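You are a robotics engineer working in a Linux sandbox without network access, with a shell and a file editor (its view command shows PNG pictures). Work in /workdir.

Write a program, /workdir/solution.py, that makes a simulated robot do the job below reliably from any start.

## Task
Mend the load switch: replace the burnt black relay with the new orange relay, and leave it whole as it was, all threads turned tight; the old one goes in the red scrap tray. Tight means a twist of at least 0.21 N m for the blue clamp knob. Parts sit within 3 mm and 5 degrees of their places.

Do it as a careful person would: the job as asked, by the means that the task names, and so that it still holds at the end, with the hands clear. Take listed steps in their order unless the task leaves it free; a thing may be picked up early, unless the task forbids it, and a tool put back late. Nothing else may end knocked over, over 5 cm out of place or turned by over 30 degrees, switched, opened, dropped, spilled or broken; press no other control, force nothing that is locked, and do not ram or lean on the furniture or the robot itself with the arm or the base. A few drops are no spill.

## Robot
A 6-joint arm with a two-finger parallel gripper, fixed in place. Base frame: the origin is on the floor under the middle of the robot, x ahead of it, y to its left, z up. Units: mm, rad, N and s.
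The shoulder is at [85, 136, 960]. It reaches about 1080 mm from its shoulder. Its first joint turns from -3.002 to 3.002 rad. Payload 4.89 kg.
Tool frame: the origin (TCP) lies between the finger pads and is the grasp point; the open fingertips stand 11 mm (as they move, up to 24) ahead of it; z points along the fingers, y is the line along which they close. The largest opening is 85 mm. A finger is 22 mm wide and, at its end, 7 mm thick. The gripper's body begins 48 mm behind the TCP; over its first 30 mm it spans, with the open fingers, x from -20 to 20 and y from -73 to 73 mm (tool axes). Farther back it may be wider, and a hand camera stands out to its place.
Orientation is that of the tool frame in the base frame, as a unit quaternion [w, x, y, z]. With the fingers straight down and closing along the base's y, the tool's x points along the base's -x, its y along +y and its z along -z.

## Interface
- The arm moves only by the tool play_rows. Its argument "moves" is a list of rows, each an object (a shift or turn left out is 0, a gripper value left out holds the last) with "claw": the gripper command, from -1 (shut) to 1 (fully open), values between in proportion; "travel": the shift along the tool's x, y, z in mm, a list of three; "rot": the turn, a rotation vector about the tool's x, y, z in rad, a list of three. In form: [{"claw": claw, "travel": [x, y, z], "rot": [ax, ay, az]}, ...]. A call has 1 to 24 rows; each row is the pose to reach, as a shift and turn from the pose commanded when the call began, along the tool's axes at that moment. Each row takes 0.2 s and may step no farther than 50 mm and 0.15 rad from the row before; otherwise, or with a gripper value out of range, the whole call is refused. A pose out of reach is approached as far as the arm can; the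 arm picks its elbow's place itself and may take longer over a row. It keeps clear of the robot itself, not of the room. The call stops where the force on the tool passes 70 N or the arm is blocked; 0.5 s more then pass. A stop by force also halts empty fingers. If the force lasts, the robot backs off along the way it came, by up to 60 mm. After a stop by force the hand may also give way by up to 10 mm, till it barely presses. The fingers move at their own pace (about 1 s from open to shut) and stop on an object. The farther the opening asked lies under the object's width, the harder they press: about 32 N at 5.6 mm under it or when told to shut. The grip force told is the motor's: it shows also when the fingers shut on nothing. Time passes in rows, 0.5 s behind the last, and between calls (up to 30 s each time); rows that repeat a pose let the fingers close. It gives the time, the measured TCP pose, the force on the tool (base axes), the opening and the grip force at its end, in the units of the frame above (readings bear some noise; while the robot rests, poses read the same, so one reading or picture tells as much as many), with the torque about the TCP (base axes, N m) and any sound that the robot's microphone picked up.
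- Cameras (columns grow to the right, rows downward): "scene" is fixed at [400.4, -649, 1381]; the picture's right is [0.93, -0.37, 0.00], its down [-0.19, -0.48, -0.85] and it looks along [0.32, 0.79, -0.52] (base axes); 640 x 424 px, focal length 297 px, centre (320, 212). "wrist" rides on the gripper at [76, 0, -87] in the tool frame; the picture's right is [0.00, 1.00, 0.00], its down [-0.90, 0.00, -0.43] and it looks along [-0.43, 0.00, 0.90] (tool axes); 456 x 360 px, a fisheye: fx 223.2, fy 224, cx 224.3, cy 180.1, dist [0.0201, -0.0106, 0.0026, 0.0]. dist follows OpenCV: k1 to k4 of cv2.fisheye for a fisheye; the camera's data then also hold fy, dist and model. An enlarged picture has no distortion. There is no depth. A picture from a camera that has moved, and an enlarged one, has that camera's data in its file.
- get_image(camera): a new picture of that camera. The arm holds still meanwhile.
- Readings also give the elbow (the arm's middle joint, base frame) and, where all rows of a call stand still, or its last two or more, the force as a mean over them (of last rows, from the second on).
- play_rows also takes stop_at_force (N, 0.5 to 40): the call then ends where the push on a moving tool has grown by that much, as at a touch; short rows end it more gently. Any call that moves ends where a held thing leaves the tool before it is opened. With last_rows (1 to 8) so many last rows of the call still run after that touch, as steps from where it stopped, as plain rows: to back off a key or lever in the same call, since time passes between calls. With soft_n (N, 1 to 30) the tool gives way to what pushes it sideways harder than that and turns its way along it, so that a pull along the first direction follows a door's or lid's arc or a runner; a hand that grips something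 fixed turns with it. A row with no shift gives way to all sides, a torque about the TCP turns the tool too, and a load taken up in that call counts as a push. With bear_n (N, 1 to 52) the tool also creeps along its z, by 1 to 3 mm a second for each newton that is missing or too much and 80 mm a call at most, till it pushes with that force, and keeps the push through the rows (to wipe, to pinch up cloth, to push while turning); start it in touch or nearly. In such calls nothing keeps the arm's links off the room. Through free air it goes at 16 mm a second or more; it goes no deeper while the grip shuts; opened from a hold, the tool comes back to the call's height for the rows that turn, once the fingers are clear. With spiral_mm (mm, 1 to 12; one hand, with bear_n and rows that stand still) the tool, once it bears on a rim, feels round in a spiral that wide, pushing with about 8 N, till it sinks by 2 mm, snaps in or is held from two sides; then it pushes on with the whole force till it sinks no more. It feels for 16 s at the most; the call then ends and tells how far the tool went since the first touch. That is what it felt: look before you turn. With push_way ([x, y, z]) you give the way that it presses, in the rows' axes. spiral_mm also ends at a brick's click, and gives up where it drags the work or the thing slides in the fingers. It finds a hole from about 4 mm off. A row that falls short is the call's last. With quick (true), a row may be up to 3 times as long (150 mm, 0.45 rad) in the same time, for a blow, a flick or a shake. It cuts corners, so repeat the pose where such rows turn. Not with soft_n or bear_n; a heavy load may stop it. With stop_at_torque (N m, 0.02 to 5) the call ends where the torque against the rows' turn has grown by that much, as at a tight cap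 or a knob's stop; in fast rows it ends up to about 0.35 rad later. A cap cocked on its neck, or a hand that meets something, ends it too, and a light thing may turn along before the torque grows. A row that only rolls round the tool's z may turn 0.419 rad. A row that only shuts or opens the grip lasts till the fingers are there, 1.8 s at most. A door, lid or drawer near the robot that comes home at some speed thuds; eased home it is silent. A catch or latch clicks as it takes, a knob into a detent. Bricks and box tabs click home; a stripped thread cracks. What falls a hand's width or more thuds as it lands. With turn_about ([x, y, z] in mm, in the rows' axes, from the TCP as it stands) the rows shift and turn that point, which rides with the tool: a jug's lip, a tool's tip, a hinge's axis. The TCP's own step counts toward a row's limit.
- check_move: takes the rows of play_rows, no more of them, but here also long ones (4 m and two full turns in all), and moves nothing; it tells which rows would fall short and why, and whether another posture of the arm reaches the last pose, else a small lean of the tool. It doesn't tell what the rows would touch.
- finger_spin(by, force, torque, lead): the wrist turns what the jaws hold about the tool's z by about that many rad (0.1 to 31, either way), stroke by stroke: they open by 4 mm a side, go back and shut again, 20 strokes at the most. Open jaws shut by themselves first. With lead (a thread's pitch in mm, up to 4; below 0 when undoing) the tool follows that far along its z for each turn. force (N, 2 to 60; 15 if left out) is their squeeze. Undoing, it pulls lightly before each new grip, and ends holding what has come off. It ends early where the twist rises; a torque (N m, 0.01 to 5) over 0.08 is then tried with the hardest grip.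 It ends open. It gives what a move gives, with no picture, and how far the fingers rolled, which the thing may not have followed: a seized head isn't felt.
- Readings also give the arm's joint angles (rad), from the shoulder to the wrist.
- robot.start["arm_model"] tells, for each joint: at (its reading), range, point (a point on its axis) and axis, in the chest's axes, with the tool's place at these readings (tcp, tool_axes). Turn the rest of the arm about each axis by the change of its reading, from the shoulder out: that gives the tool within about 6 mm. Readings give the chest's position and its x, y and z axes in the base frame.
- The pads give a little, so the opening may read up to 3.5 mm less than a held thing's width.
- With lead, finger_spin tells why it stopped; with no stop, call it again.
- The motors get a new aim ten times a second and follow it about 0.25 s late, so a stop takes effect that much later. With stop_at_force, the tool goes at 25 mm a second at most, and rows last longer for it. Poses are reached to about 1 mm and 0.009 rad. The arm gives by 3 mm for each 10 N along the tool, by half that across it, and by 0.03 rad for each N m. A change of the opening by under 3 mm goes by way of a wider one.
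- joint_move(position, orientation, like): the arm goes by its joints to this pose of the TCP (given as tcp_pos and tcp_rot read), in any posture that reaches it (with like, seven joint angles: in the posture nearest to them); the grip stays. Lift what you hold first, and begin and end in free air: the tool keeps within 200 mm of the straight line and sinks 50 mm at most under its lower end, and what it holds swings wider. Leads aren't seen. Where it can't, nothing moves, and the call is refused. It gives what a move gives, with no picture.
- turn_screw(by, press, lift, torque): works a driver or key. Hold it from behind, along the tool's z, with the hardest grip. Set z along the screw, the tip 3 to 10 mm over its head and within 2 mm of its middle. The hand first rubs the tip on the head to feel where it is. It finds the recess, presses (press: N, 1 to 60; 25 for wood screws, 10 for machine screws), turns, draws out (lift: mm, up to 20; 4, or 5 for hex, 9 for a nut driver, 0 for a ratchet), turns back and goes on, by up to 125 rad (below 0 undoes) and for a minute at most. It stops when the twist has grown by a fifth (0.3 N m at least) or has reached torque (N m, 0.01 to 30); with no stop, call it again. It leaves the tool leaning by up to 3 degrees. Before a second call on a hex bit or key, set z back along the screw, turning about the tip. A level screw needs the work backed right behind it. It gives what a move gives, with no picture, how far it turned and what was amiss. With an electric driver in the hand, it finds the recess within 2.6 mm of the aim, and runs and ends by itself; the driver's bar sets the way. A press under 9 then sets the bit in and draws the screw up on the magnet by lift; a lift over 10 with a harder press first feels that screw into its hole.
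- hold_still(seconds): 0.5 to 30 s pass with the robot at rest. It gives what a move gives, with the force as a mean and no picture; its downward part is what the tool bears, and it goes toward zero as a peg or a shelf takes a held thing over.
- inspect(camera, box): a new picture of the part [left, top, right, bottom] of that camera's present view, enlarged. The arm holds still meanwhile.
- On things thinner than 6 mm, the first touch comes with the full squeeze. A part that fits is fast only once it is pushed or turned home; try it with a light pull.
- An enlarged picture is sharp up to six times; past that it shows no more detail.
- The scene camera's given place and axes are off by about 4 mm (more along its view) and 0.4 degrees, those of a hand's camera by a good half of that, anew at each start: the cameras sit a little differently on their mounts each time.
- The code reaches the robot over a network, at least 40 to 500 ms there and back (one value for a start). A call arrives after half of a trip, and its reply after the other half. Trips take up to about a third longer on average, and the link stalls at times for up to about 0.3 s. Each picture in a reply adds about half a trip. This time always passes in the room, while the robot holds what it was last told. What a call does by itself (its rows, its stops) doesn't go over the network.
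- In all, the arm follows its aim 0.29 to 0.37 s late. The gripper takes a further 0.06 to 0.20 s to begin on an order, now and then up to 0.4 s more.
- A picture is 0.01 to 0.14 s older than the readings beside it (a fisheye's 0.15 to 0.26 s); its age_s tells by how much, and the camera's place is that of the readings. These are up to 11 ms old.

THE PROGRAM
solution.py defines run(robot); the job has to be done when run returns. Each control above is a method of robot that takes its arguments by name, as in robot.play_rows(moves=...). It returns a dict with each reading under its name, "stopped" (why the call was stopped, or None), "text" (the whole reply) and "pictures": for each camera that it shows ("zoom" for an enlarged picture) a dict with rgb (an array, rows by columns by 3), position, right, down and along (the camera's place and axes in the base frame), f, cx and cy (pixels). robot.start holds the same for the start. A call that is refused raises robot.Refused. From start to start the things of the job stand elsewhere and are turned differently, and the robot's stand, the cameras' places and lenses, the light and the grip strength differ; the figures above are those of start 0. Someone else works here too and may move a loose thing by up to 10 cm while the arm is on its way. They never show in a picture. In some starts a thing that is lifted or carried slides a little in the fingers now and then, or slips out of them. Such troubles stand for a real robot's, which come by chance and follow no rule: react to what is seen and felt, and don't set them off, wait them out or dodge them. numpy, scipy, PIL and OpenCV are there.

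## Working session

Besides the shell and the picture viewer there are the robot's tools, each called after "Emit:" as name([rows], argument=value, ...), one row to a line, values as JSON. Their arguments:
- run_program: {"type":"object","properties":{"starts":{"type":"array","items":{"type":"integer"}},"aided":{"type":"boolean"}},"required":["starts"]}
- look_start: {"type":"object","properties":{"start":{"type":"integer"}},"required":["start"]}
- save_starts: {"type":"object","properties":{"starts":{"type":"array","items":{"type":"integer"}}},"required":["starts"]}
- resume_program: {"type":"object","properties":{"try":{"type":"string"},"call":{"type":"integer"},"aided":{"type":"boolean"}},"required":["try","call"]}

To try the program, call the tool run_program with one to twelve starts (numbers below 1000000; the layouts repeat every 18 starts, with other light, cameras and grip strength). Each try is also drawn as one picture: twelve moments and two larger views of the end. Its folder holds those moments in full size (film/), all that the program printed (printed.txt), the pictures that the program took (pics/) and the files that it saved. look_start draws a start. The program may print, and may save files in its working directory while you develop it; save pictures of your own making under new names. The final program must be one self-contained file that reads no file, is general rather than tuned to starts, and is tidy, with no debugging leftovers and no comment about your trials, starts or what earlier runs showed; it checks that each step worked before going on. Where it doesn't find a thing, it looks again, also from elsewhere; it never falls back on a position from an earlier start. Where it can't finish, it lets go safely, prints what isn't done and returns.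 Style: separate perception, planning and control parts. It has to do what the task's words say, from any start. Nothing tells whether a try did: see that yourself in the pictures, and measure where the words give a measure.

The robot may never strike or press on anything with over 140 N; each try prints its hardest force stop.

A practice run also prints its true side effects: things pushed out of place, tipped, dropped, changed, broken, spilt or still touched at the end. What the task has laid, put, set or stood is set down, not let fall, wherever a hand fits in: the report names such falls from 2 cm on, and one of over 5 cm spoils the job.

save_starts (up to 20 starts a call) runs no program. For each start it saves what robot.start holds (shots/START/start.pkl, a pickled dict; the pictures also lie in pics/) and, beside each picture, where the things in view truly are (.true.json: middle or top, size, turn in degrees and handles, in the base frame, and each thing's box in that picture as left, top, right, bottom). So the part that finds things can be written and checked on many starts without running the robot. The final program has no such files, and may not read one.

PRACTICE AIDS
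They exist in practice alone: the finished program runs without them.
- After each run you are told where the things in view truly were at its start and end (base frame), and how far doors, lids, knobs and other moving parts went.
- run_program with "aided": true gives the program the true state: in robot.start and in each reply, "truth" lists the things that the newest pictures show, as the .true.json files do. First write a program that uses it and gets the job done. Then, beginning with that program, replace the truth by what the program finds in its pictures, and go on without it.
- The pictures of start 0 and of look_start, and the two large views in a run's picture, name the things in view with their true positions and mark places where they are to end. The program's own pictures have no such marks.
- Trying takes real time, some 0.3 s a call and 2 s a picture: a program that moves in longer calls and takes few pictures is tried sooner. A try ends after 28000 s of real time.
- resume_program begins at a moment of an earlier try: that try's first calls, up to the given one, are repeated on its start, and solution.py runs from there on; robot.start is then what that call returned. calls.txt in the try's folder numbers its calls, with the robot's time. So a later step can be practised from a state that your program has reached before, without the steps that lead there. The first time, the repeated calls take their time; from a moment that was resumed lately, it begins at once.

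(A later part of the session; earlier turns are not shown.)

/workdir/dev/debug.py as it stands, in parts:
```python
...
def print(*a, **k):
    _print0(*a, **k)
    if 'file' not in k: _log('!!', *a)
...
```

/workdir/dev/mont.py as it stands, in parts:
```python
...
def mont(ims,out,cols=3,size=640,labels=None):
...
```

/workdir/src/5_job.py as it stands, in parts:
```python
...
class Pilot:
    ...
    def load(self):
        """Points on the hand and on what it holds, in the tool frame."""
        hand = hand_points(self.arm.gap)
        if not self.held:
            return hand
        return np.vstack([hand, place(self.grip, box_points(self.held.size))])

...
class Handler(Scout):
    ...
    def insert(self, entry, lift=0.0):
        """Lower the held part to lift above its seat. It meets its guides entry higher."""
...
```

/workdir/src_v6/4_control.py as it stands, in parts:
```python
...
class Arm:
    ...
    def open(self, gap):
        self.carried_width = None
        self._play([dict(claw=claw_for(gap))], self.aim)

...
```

Emit:
run_program(starts=[312,313,314,315,316,317,318,319,320,321,322,323])

```text
start 312: the program ran to its end; ended at 523 s after 237 calls; force stops 0; side effects: none; picture: runs/033_start312/film.png
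truly, at the start (base frame, mm): clamp bar middle [633.0, 520.0, 874.0], turned -45.0 degrees; orange relay middle [593.0, 559.0, 852.0], turned -45.0 degrees; orange relay middle [617.0, 536.0, 852.0], turned -45.0 degrees; orange relay middle [485.0, 555.0, 817.0], turned 93.0 degrees; orange relay middle [672.0, 480.0, 852.0], turned -45.0 degrees; blue clamp knob middle [633.0, 520.0, 887.0], turned -45.0 degrees; burnt black relay middle [649.0, 503.0, 852.0], turned -45.0 degrees; red scrap tray top [795.0, 357.0, 804.0], turned -45.0 degrees; blue spares tray middle [477.0, 675.0, 805.0], turned -45.0 degrees
truly, at the end (base frame, mm): clamp bar middle [633.0, 519.0, 874.0], turned -45.0 degrees; orange relay middle [593.0, 559.0, 852.0], turned -45.0 degrees; orange relay middle [617.0, 536.0, 852.0], turned -45.0 degrees; orange relay middle [649.0, 503.0, 852.0], turned 135.0 degrees; orange relay middle [673.0, 480.0, 852.0], turned -45.0 degrees; blue clamp knob middle [633.0, 519.0, 887.0], turned -5.0 degrees; burnt black relay middle [788.0, 359.0, 821.0], turned -45.0 degrees; red scrap tray top [796.0, 357.0, 804.0], turned -45.0 degrees; load switch middle [633.0, 519.0, 845.0], turned -45.0 degrees; spare radio module with the yellow sticker middle [681.0, 660.0, 807.0], turned -48.0 degrees; spare radio module with the orange sticker middle [716.0, 691.0, 807.0], turned -44.0 degrees; black module tray middle [714.0, 693.0, 804.0], turned -45.0 degrees; coin cell tester middle [827.0, 573.0, 811.0], turned -45.0 degrees; blue spares tray middle [477.0, 675.0, 805.0], turned -45.0 degrees; red scrap tray middle [796.0, 357.0, 805.0], turned -45.0 degrees; spare radio module with the blue sticker middle [752.0, 722.0, 807.0], turned -40.0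 degrees
truly, parts that move: jig clamp turns from 0 (shut) to 105 (open) degrees: 105 at the start, 105 to 105 on the way, 105 at the end; top drawer unit drawer slides from 0 (shut) to 455 (open) mm: 0 at the start, 0 to 0 on the way, 0 at the end
mount bar: the part slipped out of the fingers
mount bar: the clamp bar is no longer where it was
The knob is tight with 0.40 N m.
The switch is mended.

start 313: the program ran to its end; ended at 470 s after 217 calls; force stops 0; side effects: none; picture: runs/033_start313/film.png
truly, at the start (base frame, mm): clamp bar middle [562.0, 590.0, 874.0], turned -45.0 degrees; orange relay middle [523.0, 630.0, 852.0], turned -45.0 degrees; orange relay middle [546.0, 607.0, 852.0], turned -45.0 degrees; orange relay middle [489.0, 706.0, 817.0], turned 61.0 degrees; orange relay middle [602.0, 551.0, 852.0], turned -45.0 degrees; blue clamp knob middle [562.0, 590.0, 887.0], turned -45.0 degrees; burnt black relay middle [578.0, 574.0, 852.0], turned -45.0 degrees; red scrap tray top [725.0, 428.0, 804.0], turned -45.0 degrees
truly, at the end (base frame, mm): clamp bar middle [561.0, 590.0, 874.0], turned -45.0 degrees; orange relay middle [522.0, 630.0, 852.0], turned -45.0 degrees; orange relay middle [546.0, 606.0, 852.0], turned -45.0 degrees; orange relay middle [578.0, 574.0, 852.0], turned 135.0 degrees; orange relay middle [601.0, 550.0, 852.0], turned -45.0 degrees; blue clamp knob middle [562.0, 590.0, 887.0], turned -19.0 degrees; burnt black relay middle [728.0, 432.0, 821.0], turned -45.0 degrees; red scrap tray top [725.0, 428.0, 804.0], turned -45.0 degrees; load switch middle [562.0, 590.0, 845.0], turned -45.0 degrees; spare radio module with the yellow sticker middle [610.0, 730.0, 807.0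], turned -48.0 degrees; spare radio module with the orange sticker middle [646.0, 762.0, 807.0], turned -44.0 degrees; black module tray middle [643.0, 764.0, 804.0], turned -45.0 degrees; coin cell tester middle [757.0, 643.0, 811.0], turned -45.0 degrees; blue spares tray middle [407.0, 746.0, 805.0], turned -45.0 degrees; red scrap tray middle [725.0, 428.0, 805.0], turned -45.0 degrees; spare radio module with the blue sticker middle [681.0, 793.0, 807.0], turned -40.0 degrees
truly, parts that move: tester contact arm turns from -40 (shut) to 0 (open) degrees: -40 at the start, -40 to -40 on the way, -40 at the end
The knob is tight with 0.39 N m.
The switch is mended.

start 314: the program ran to its end; ended at 478 s after 213 calls; force stops 0; side effects: none; picture: runs/033_start314/film.png
truly, at the start (base frame, mm): clamp bar middle [597.0, 555.0, 874.0], turned -45.0 degrees; orange relay middle [558.0, 595.0, 852.0], turned -45.0 degrees; orange relay middle [581.0, 572.0, 852.0], turned -45.0 degrees; orange relay middle [461.0, 807.0, 817.0], turned -96.0 degrees; orange relay middle [637.0, 516.0, 852.0], turned -45.0 degrees; blue clamp knob middle [597.0, 555.0, 887.0], turned -45.0 degrees; burnt black relay middle [614.0, 539.0, 852.0], turned -45.0 degrees; red scrap tray top [760.0, 393.0, 804.0], turned -45.0 degrees
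truly, at the end (base frame, mm): clamp bar middle [597.0, 555.0, 874.0], turned -45.0 degrees; orange relay middle [558.0, 595.0, 852.0], turned -45.0 degrees; orange relay middle [581.0, 572.0, 852.0], turned -45.0 degrees; orange relay middle [614.0, 539.0, 852.0], turned -45.0 degrees; orange relay middle [637.0, 516.0, 852.0], turned -45.0 degrees; blue clamp knob middle [597.0, 555.0, 887.0], turned -2.0 degrees; burnt black relay middle [757.0, 392.0, 821.0], turned -45.0 degrees; red scrap tray top [760.0, 393.0, 804.0], turned -45.0 degrees; load switch middle [597.0, 555.0, 845.0], turned -45.0 degrees; spare radio module with the yellow sticker middle [645.0, 695.0, 807.0], turned -48.0 degrees; spare radio module with the orange sticker middle [681.0, 726.0, 807.0], turned -44.0 degrees; black module tray middle [679.0, 729.0, 804.0], turned -45.0 degrees; coin cell tester middle [792.0, 608.0, 811.0], turned -45.0 degrees; blue spares tray middle [442.0, 711.0, 805.0], turned -45.0 degrees; red scrap tray middle [760.0, 393.0, 805.0], turned -45.0 degrees; spare radio module with the blue sticker middle [716.0, 758.0, 807.0], turned -40.0 degrees
truly, parts that move: tester contact arm turns from -40 (shut) to 0 (open) degrees: -40 at the start, -40 to -40 on the way, -40 at the end; jig clamp turns from 0 (shut) to 105 (open) degrees: 105 at the start, 105 to 105 on the way, 105 at the end
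The knob is tight with 0.35 N m.
The switch is mended.

start 315: the program ran to its end; ended at 489 s after 206 calls; force stops 0; side effects: none; picture: runs/033_start315/film.png
truly, at the start (base frame, mm): clamp bar middle [527.0, 626.0, 874.0], turned -45.0 degrees; orange relay middle [487.0, 665.0, 852.0], turned -45.0 degrees; orange relay middle [511.0, 642.0, 852.0], turned -45.0 degrees; orange relay middle [388.0, 620.0, 817.0], turned -115.0 degrees; orange relay middle [566.0, 586.0, 852.0], turned -45.0 degrees; blue clamp knob middle [527.0, 626.0, 887.0], turned -45.0 degrees; burnt black relay middle [543.0, 610.0, 852.0], turned -45.0 degrees; red scrap tray top [689.0, 463.0, 804.0], turned -45.0 degrees; load switch middle [527.0, 626.0, 845.0], turned -45.0 degrees
truly, at the end (base frame, mm): clamp bar middle [527.0, 626.0, 874.0], turned -45.0 degrees; orange relay middle [487.0, 665.0, 852.0], turned -45.0 degrees; orange relay middle [510.0, 642.0, 852.0], turned -45.0 degrees; orange relay middle [543.0, 609.0, 852.0], turned -45.0 degrees; orange relay middle [566.0, 586.0, 852.0], turned -45.0 degrees; blue clamp knob middle [527.0, 625.0, 887.0], turned -25.0 degrees; burnt black relay middle [686.0, 463.0, 821.0], turned -45.0 degrees; red scrap tray top [689.0, 463.0, 804.0], turned -45.0 degrees; load switch middle [527.0, 625.0, 845.0], turned -45.0 degrees; spare radio module with the yellow sticker middle [575.0, 766.0, 807.0], turned -48.0 degrees; spare radio module with the orange sticker middle [610.0, 797.0, 807.0], turned -44.0 degrees; black module tray middle [608.0, 799.0, 804.0], turned -45.0 degrees; coin cell tester middle [721.0, 679.0, 811.0], turned -45.0 degrees; blue spares tray middle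 [371.0, 781.0, 805.0], turned -45.0 degrees; red scrap tray middle [689.0, 463.0, 805.0], turned -45.0 degrees; spare radio module with the blue sticker middle [646.0, 828.0, 807.0], turned -40.0 degrees
The knob is tight with 0.36 N m.
The switch is mended.

start 316: the program ran to its end; ended at 531 s after 220 calls; force stops 0; side effects: none; picture: runs/033_start316/film.png
truly, at the start (base frame, mm): clamp bar middle [739.0, 555.0, 874.0], turned -45.0 degrees; orange relay middle [699.0, 595.0, 852.0], turned -45.0 degrees; orange relay middle [722.0, 572.0, 852.0], turned -45.0 degrees; orange relay middle [641.0, 776.0, 817.0], turned 34.0 degrees; orange relay middle [778.0, 516.0, 852.0], turned -45.0 degrees; blue clamp knob middle [739.0, 555.0, 887.0], turned -45.0 degrees; burnt black relay middle [755.0, 539.0, 852.0], turned -45.0 degrees; red scrap tray top [901.0, 393.0, 804.0], turned -45.0 degrees
truly, at the end (base frame, mm): clamp bar middle [739.0, 555.0, 874.0], turned -45.0 degrees; orange relay middle [699.0, 595.0, 852.0], turned -45.0 degrees; orange relay middle [723.0, 572.0, 852.0], turned -45.0 degrees; orange relay middle [755.0, 539.0, 852.0], turned 135.0 degrees; orange relay middle [778.0, 516.0, 852.0], turned -45.0 degrees; blue clamp knob middle [739.0, 555.0, 887.0], turned 1.0 degrees; burnt black relay middle [878.0, 379.0, 821.0], turned -45.0 degrees; red scrap tray top [901.0, 393.0, 804.0], turned -45.0 degrees; load switch middle [739.0, 555.0, 845.0], turned -45.0 degrees; spare radio module with the yellow sticker middle [787.0, 695.0, 807.0], turned -48.0 degrees; spare radio module with the orange sticker middle [822.0, 727.0, 807.0], turned -44.0 degrees; black module tray middle [820.0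, 729.0, 804.0], turned -45.0 degrees; coin cell tester middle [933.0, 608.0, 811.0], turned -45.0 degrees; blue spares tray middle [583.0, 711.0, 805.0], turned -45.0 degrees; red scrap tray middle [901.0, 393.0, 805.0], turned -45.0 degrees; spare radio module with the blue sticker middle [857.0, 758.0, 807.0], turned -40.0 degrees
truly, parts that move: tester contact arm turns from -40 (shut) to 0 (open) degrees: -40 at the start, -40 to -40 on the way, -40 at the end; START key slides from 0 (shut) to 2 (open) mm: -0 at the start, -0 to -0 on the way, -0 at the end; jig turn catch turns from 0 (shut) to 90 (open) degrees: 90 at the start, 90 to 90 on the way, 90 at the end; jig clamp turns from 0 (shut) to 105 (open) degrees: 105 at the start, 105 to 105 on the way, 105 at the end
The knob is tight with 0.37 N m.
The switch is mended.

start 317: the program ran to its end; ended at 550 s after 231 calls; force stops 0; side effects: none; picture: runs/033_start317/film.png
truly, at the start (base frame, mm): clamp bar middle [562.0, 590.0, 874.0], turned -45.0 degrees; orange relay middle [523.0, 630.0, 852.0], turned -45.0 degrees; orange relay middle [546.0, 607.0, 852.0], turned -45.0 degrees; orange relay middle [440.0, 646.0, 817.0], turned 26.0 degrees; orange relay middle [602.0, 551.0, 852.0], turned -45.0 degrees; burnt black relay middle [578.0, 574.0, 852.0], turned -45.0 degrees; red scrap tray top [725.0, 428.0, 804.0], turned -45.0 degrees
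truly, at the end (base frame, mm): clamp bar middle [562.0, 589.0, 874.0], turned -45.0 degrees; orange relay middle [523.0, 630.0, 852.0], turned -45.0 degrees; orange relay middle [546.0, 606.0, 852.0], turned -45.0 degrees; orange relay middle [578.0, 574.0, 852.0], turned 135.0 degrees; orange relay middle [601.0, 550.0, 852.0], turned -45.0 degrees; blue clamp knob middle [562.0, 590.0, 887.0], turned -50.0 degrees; burnt black relay middle [722.0, 429.0, 821.0], turned -45.0 degrees; red scrap tray top [725.0, 428.0, 804.0], turned -45.0 degrees; load switch middle [562.0, 590.0, 845.0], turned -45.0 degrees; spare radio module with the yellow sticker middle [610.0, 730.0, 807.0], turned -48.0 degrees; spare radio module with the orange sticker middle [646.0, 762.0, 807.0], turned -44.0 degrees; black module tray middle [643.0, 764.0, 804.0], turned -45.0 degrees; coin cell tester middle [757.0, 643.0, 811.0], turned -45.0 degrees; blue spares tray middle [407.0, 746.0, 805.0], turned -45.0 degrees; red scrap tray middle [725.0, 428.0, 805.0], turned -45.0 degrees; spare radio module with the blue sticker middle [681.0, 793.0, 807.0], turned -40.0 degrees
truly, parts that move: jig clamp turns from 0 (shut) to 105 (open) degrees: 105 at the start, 105 to 105 on the way, 105 at the end
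mount knob: the knob is no longer where it was
The knob is tight with 0.37 N m.
The switch is mended.

start 318: the program ran to its end; ended at 489 s after 226 calls; force stops 0; side effects: none; picture: runs/033_start318/film.png
truly, at the start (base frame, mm): clamp bar middle [704.0, 590.0, 874.0], turned -45.0 degrees; orange relay middle [664.0, 630.0, 852.0], turned -45.0 degrees; orange relay middle [687.0, 607.0, 852.0], turned -45.0 degrees; orange relay middle [589.0, 566.0, 817.0], turned 3.0 degrees; orange relay middle [743.0, 551.0, 852.0], turned -45.0 degrees; blue clamp knob middle [704.0, 590.0, 887.0], turned -45.0 degrees; burnt black relay middle [720.0, 574.0, 852.0], turned -45.0 degrees; red scrap tray top [866.0, 428.0, 804.0], turned -45.0 degrees
truly, at the end (base frame, mm): clamp bar middle [704.0, 590.0, 874.0], turned -47.0 degrees; orange relay middle [665.0, 630.0, 852.0], turned -47.0 degrees; orange relay middle [688.0, 606.0, 852.0], turned -47.0 degrees; orange relay middle [719.0, 573.0, 852.0], turned 133.0 degrees; orange relay middle [742.0, 549.0, 852.0], turned -47.0 degrees; blue clamp knob middle [704.0, 590.0, 887.0], turned -25.0 degrees; burnt black relay middle [856.0, 424.0, 821.0], turned -45.0 degrees; red scrap tray top [866.0, 428.0, 804.0], turned -45.0 degrees; load switch middle [704.0, 590.0, 845.0], turned -47.0 degrees; spare radio module with the yellow sticker middle [752.0, 730.0, 807.0], turned -48.0 degrees; spare radio module with the orange sticker middle [787.0, 762.0, 807.0], turned -44.0 degrees; black module tray middle [785.0, 764.0, 804.0], turned -45.0 degrees; coin cell tester middle [898.0, 643.0, 811.0], turned -45.0 degrees; blue spares tray middle [548.0, 746.0, 805.0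], turned -45.0 degrees; red scrap tray middle [866.0, 428.0, 805.0], turned -45.0 degrees; spare radio module with the blue sticker middle [822.0, 793.0, 807.0], turned -40.0 degrees
The knob is tight with 0.45 N m.
The switch is mended.

start 319: the program ran to its end; ended at 436 s after 207 calls; force stops 0; side effects: none; picture: runs/033_start319/film.png
truly, at the start (base frame, mm): clamp bar middle [562.0, 590.0, 874.0], turned -45.0 degrees; orange relay middle [523.0, 630.0, 852.0], turned -45.0 degrees; orange relay middle [546.0, 607.0, 852.0], turned -45.0 degrees; orange relay middle [490.0, 788.0, 821.0], turned -2.0 degrees; orange relay middle [602.0, 551.0, 852.0], turned -45.0 degrees; blue clamp knob middle [562.0, 590.0, 887.0], turned -45.0 degrees; burnt black relay middle [578.0, 574.0, 852.0], turned -45.0 degrees; red scrap tray top [725.0, 428.0, 804.0], turned -45.0 degrees
truly, at the end (base frame, mm): clamp bar middle [562.0, 590.0, 874.0], turned -46.0 degrees; orange relay middle [522.0, 630.0, 852.0], turned -45.0 degrees; orange relay middle [546.0, 606.0, 852.0], turned -45.0 degrees; orange relay middle [578.0, 574.0, 852.0], turned -45.0 degrees; orange relay middle [602.0, 550.0, 852.0], turned -45.0 degrees; blue clamp knob middle [562.0, 590.0, 887.0], turned -19.0 degrees; burnt black relay middle [728.0, 433.0, 821.0], turned -45.0 degrees; red scrap tray top [725.0, 428.0, 804.0], turned -45.0 degrees; load switch middle [562.0, 590.0, 845.0], turned -45.0 degrees; spare radio module with the yellow sticker middle [610.0, 730.0, 807.0], turned -48.0 degrees; spare radio module with the orange sticker middle [646.0, 762.0, 807.0], turned -44.0 degrees; black module tray middle [643.0, 764.0, 804.0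], turned -45.0 degrees; coin cell tester middle [757.0, 643.0, 811.0], turned -45.0 degrees; red scrap tray middle [725.0, 428.0, 805.0], turned -45.0 degrees; spare radio module with the blue sticker middle [681.0, 793.0, 807.0], turned -40.0 degrees; blue spares tray middle [442.0, 795.0, 805.0], turned -54.0 degrees
truly, parts that move: jig clamp turns from 0 (shut) to 105 (open) degrees: 105 at the start, 105 to 105 on the way, 105 at the end
The knob is tight with 0.42 N m.
The switch is mended.

start 320: the program ran to its end; ended at 464 s after 199 calls; force stops 0; side effects: none; picture: runs/033_start320/film.png
truly, at the start (base frame, mm): clamp bar middle [633.0, 591.0, 874.0], turned -45.0 degrees; orange relay middle [593.0, 630.0, 852.0], turned -45.0 degrees; orange relay middle [616.0, 607.0, 852.0], turned -45.0 degrees; orange relay middle [356.0, 703.0, 817.0], turned -97.0 degrees; orange relay middle [672.0, 551.0, 852.0], turned -45.0 degrees; blue clamp knob middle [633.0, 591.0, 887.0], turned -45.0 degrees; burnt black relay middle [649.0, 574.0, 852.0], turned -45.0 degrees; red scrap tray top [795.0, 428.0, 804.0], turned -45.0 degrees
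truly, at the end (base frame, mm): clamp bar middle [633.0, 590.0, 874.0], turned -45.0 degrees; orange relay middle [593.0, 630.0, 851.0], turned -45.0 degrees; orange relay middle [616.0, 607.0, 852.0], turned -45.0 degrees; orange relay middle [649.0, 574.0, 852.0], turned -45.0 degrees; orange relay middle [672.0, 551.0, 852.0], turned -45.0 degrees; blue clamp knob middle [633.0, 590.0, 887.0], turned 1.0 degrees; burnt black relay middle [792.0, 427.0, 821.0], turned -45.0 degrees; red scrap tray top [795.0, 428.0, 804.0], turned -45.0 degrees; load switch middle [633.0, 590.0, 845.0], turned -45.0 degrees; spare radio module with the yellow sticker middle [681.0, 731.0, 807.0], turned -48.0 degrees; spare radio module with the orange sticker middle [716.0, 762.0, 807.0], turned -44.0 degrees; black module tray middle [714.0, 764.0, 804.0], turned -45.0 degrees; coin cell tester middle [827.0, 644.0, 811.0], turned -45.0 degrees; blue spares tray middle [477.0, 746.0, 805.0], turned -45.0 degrees; red scrap tray middle [795.0, 428.0, 805.0], turned -45.0 degrees; spare radio module with the blue sticker middle [751.0, 793.0, 807.0], turned -40.0 degrees
truly, parts that move: START key slides from 0 (shut) to 2 (open) mm: -0 at the start, -0 to -0 on the way, -0 at the end
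The knob is tight with 0.37 N m.
The switch is mended.

start 321: the program ran to its end; ended at 506 s after 220 calls; force stops 0; side effects: none; picture: runs/033_start321/film.png
truly, at the start (base frame, mm): clamp bar middle [704.0, 590.0, 874.0], turned -45.0 degrees; orange relay middle [664.0, 630.0, 852.0], turned -45.0 degrees; orange relay middle [687.0, 607.0, 852.0], turned -45.0 degrees; orange relay middle [463.0, 797.0, 817.0], turned -9.0 degrees; orange relay middle [743.0, 551.0, 852.0], turned -45.0 degrees; blue clamp knob middle [704.0, 590.0, 887.0], turned -45.0 degrees; burnt black relay middle [720.0, 574.0, 852.0], turned -45.0 degrees; red scrap tray top [866.0, 428.0, 804.0], turned -45.0 degrees
truly, at the end (base frame, mm): clamp bar middle [702.0, 590.0, 874.0], turned -46.0 degrees; orange relay middle [664.0, 630.0, 852.0], turned -46.0 degrees; orange relay middle [687.0, 606.0, 852.0], turned -46.0 degrees; orange relay middle [719.0, 573.0, 852.0], turned -46.0 degrees; orange relay middle [742.0, 550.0, 852.0], turned -46.0 degrees; blue clamp knob middle [703.0, 590.0, 887.0], turned -10.0 degrees; burnt black relay middle [855.0, 424.0, 821.0], turned -45.0 degrees; red scrap tray top [866.0, 428.0, 804.0], turned -45.0 degrees; load switch middle [703.0, 590.0, 845.0], turned -46.0 degrees; spare radio module with the yellow sticker middle [752.0, 730.0, 807.0], turned -48.0 degrees; spare radio module with the orange sticker middle [787.0, 762.0, 807.0], turned -44.0 degrees; black module tray middle [785.0, 764.0, 804.0], turned -45.0 degrees; coin cell tester middle [898.0, 643.0, 811.0], turned -45.0 degrees; blue spares tray middle [548.0, 746.0, 805.0], turned -45.0 degrees; red scrap tray middle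 [866.0, 428.0, 805.0], turned -45.0 degrees; spare radio module with the blue sticker middle [822.0, 793.0, 807.0], turned -40.0 degrees
truly, parts that move: START key slides from 0 (shut) to 2 (open) mm: -0 at the start, -0 to -0 on the way, -0 at the end
The knob is tight with 0.40 N m.
The switch is mended.

start 322: the program ran to its end; ended at 527 s after 227 calls; force stops 0; side effects: none; picture: runs/033_start322/film.png
truly, at the start (base frame, mm): clamp bar middle [562.0, 590.0, 874.0], turned -45.0 degrees; orange relay middle [523.0, 630.0, 852.0], turned -45.0 degrees; orange relay middle [546.0, 607.0, 852.0], turned -45.0 degrees; orange relay middle [376.0, 611.0, 817.0], turned -23.0 degrees; orange relay middle [602.0, 551.0, 852.0], turned -45.0 degrees; blue clamp knob middle [562.0, 590.0, 887.0], turned -45.0 degrees; burnt black relay middle [578.0, 574.0, 852.0], turned -45.0 degrees; red scrap tray top [725.0, 428.0, 804.0], turned -45.0 degrees; load switch middle [562.0, 590.0, 845.0], turned -45.0 degrees; blue spares tray middle [407.0, 746.0, 805.0], turned -45.0 degrees; red scrap tray middle [725.0, 428.0, 805.0], turned -45.0 degrees
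truly, at the end (base frame, mm): clamp bar middle [563.0, 589.0, 874.0], turned -46.0 degrees; orange relay middle [523.0, 630.0, 852.0], turned -46.0 degrees; orange relay middle [546.0, 606.0, 852.0], turned -45.0 degrees; orange relay middle [578.0, 573.0, 852.0], turned -46.0 degrees; orange relay middle [601.0, 550.0, 852.0], turned -46.0 degrees; blue clamp knob middle [562.0, 590.0, 887.0], turned -14.0 degrees; burnt black relay middle [722.0, 427.0, 821.0], turned -45.0 degrees; red scrap tray top [725.0, 428.0, 804.0], turned -45.0 degrees; load switch middle [562.0, 590.0, 845.0], turned -45.0 degrees; spare radio module with the yellow sticker middle [610.0, 730.0, 807.0], turned -48.0 degrees; spare radio module with the orange sticker middle [646.0, 762.0, 807.0], turned -44.0 degrees; black module tray middle [643.0, 764.0, 804.0], turned -45.0 degrees; coin cell tester middle [757.0, 643.0, 811.0], turned -45.0 degrees; blue spares tray middle [407.0, 746.0, 805.0], turned -45.0 degrees; red scrap tray middle [725.0, 428.0, 805.0], turned -45.0 degrees; spare radio module with the blue sticker middle [681.0, 793.0, 807.0], turned -40.0 degrees
truly, parts that move: tester contact arm turns from -40 (shut) to 0 (open) degrees: -40 at the start, -40 to -40 on the way, -40 at the end; START key slides from 0 (shut) to 2 (open) mm: -0 at the start, -0 to -0 on the way, -0 at the end
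mount new relay: the new relay is no longer where it was
The knob is tight with 0.39 N m.
The switch is mended.

start 323: the program ran to its end; ended at 483 s after 231 calls; force stops 0; side effects: none; picture: runs/033_start323/film.png
truly, at the start (base frame, mm): clamp bar middle [597.0, 626.0, 874.0], turned -45.0 degrees; orange relay middle [558.0, 666.0, 852.0], turned -45.0 degrees; orange relay middle [581.0, 642.0, 852.0], turned -45.0 degrees; orange relay middle [392.0, 788.0, 817.0], turned 24.0 degrees; orange relay middle [637.0, 586.0, 852.0], turned -45.0 degrees; blue clamp knob middle [597.0, 626.0, 887.0], turned -45.0 degrees; burnt black relay middle [614.0, 610.0, 852.0], turned -45.0 degrees; red scrap tray top [760.0, 463.0, 804.0], turned -45.0 degrees
truly, at the end (base frame, mm): clamp bar middle [597.0, 624.0, 874.0], turned -45.0 degrees; orange relay middle [557.0, 665.0, 852.0], turned -45.0 degrees; orange relay middle [581.0, 642.0, 852.0], turned -45.0 degrees; orange relay middle [613.0, 609.0, 852.0], turned 135.0 degrees; orange relay middle [636.0, 586.0, 852.0], turned -45.0 degrees; blue clamp knob middle [597.0, 625.0, 887.0], turned 0.0 degrees; burnt black relay middle [760.0, 470.0, 821.0], turned -45.0 degrees; red scrap tray top [760.0, 463.0, 804.0], turned -45.0 degrees; load switch middle [597.0, 625.0, 845.0], turned -45.0 degrees; spare radio module with the yellow sticker middle [645.0, 766.0, 807.0], turned -48.0 degrees; spare radio module with the orange sticker middle [681.0, 797.0, 807.0], turned -44.0 degrees; black module tray middle [679.0, 799.0, 804.0], turned -45.0 degrees; coin cell tester middle [792.0, 679.0, 811.0], turned -45.0 degrees; blue spares tray middle [428.0, 729.0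, 805.0], turned -68.0 degrees; red scrap tray middle [760.0, 463.0, 805.0], turned -45.0 degrees; spare radio module with the blue sticker middle [716.0, 828.0, 807.0], turned -40.0 degrees
truly, parts that move: tester contact arm turns from -40 (shut) to 0 (open) degrees: -40 at the start, -40 to -40 on the way, -40 at the end; START key slides from 0 (shut) to 2 (open) mm: -0 at the start, -0 to -0 on the way, -0 at the end; jig turn catch turns from 0 (shut) to 90 (open) degrees: 90 at the start, 90 to 90 on the way, 90 at the end
mount bar: the clamp bar is no longer where it was
The knob is tight with 0.35 N m.
The switch is mended.
```

```bash
cd /workdir; python3 - <<'E'
import glob,json,sys,cv2
sys.path.insert(0,'dev'); from mont import mont
ims=[];L=[]
for s in (312,317,322,323):
    fs=sorted(glob.glob(f'runs/033_start{s}/pics/*.json'))
    P=[(f,json.load(open(f))['position']) for f in fs]
    for i in range(12,len(P)-3):
        # a low close-up followed by a high zoom and then a wide search picture
        if 'zoom' in P[i][0] and P[i][1][2]<975 and 'zoom' in P[i+1][0] and P[i+1][1][2]>1005 and 'wrist' in P[i+2][0]:
            for j in (i-1,i,i+2):
                ims.append(cv2.imread(P[j][0][:-4]+'png')[...,::-1]); L.append('%d %s'%(s,P[j][0].split('/')[-1][:-5]))
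print(L)
mont(ims,'pics/m.png',6,220,L)
E
```

```text
['312 162_zoom', '312 167_zoom', '312 174_wrist', '317 178_zoom', '317 184_zoom', '317 191_wrist', '322 124_zoom', '322 130_zoom', '322 137_wrist', '323 154_zoom', '323 159_zoom', '323 166_wrist']
```

View /workdir/pics/m.png

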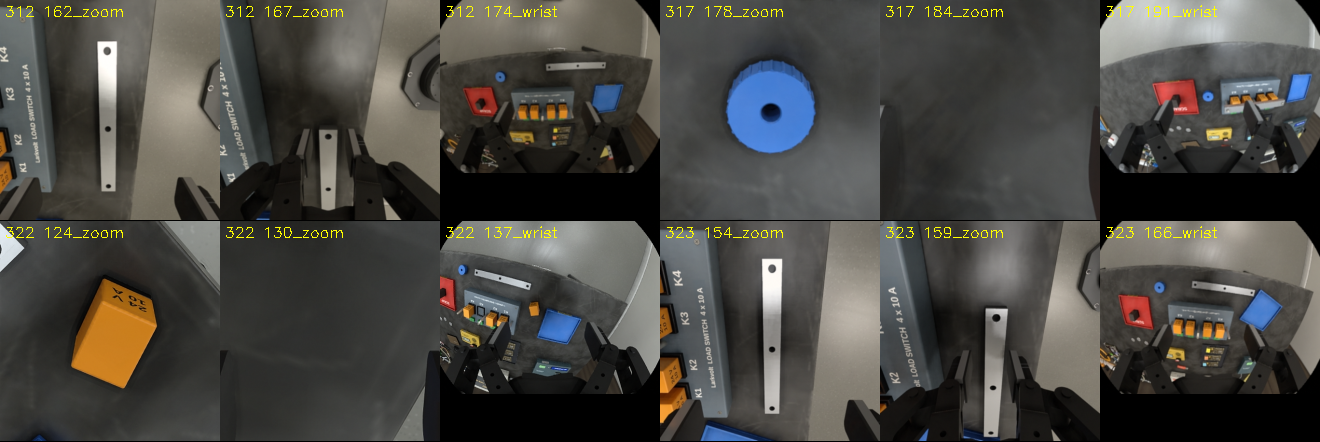

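View /workdir/runs/033_start312/film.png

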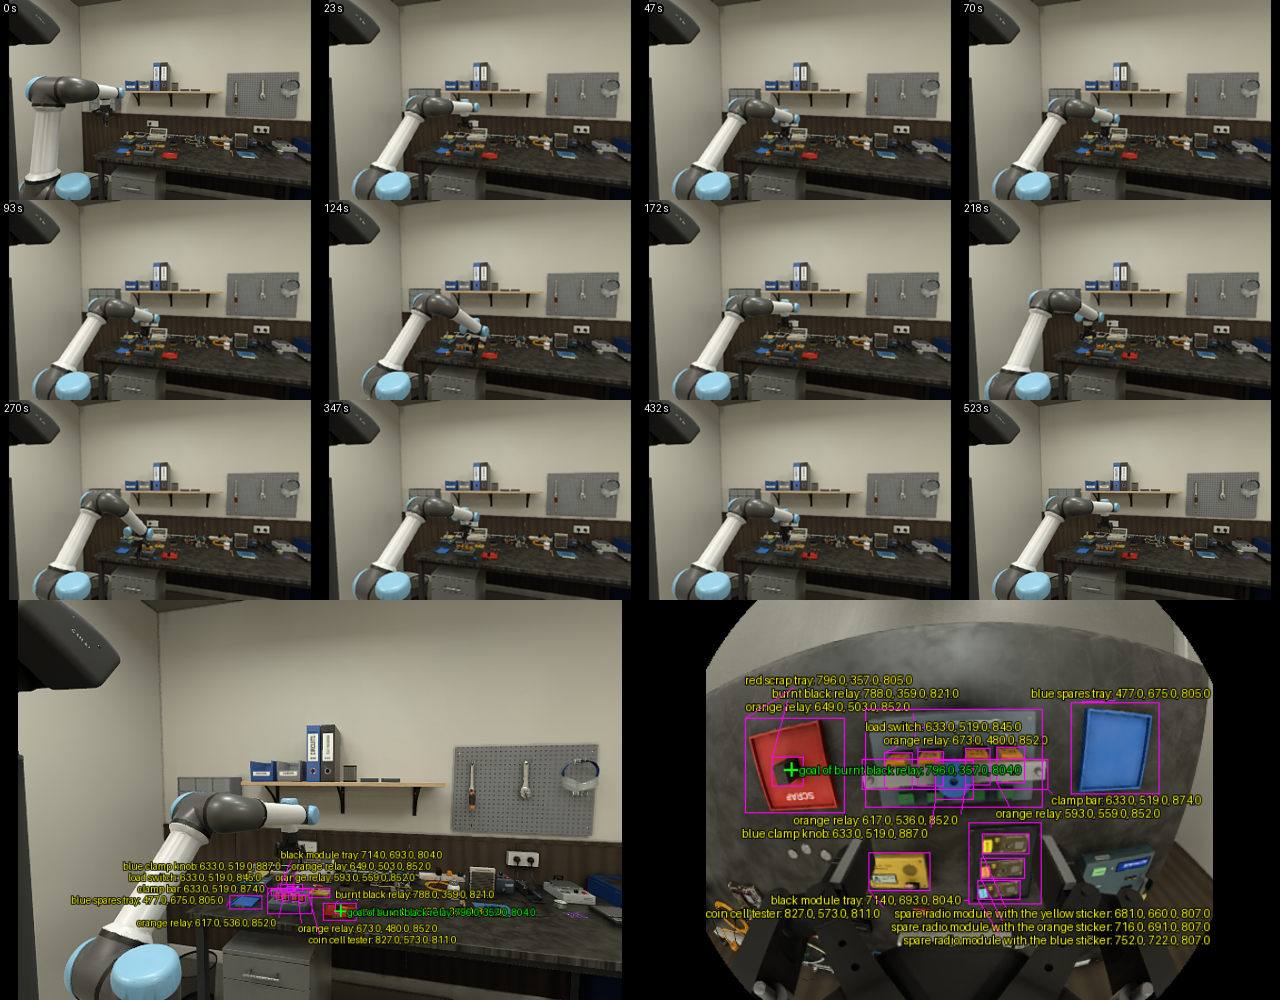

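```bash
cd /workdir; cmp solution.py runs/033_start323/solution.py && echo same; grep -n "^import\|^from\|pickle\|truth\|sleep" solution.py; grep -c "" solution.py
```

```text
same
7:from dataclasses import dataclass, field
8:from itertools import chain, combinations, product
10:import cv2
11:import numpy as np
12:from scipy.optimize import least_squares
13:from scipy.spatial.transform import Rotation
1859
```

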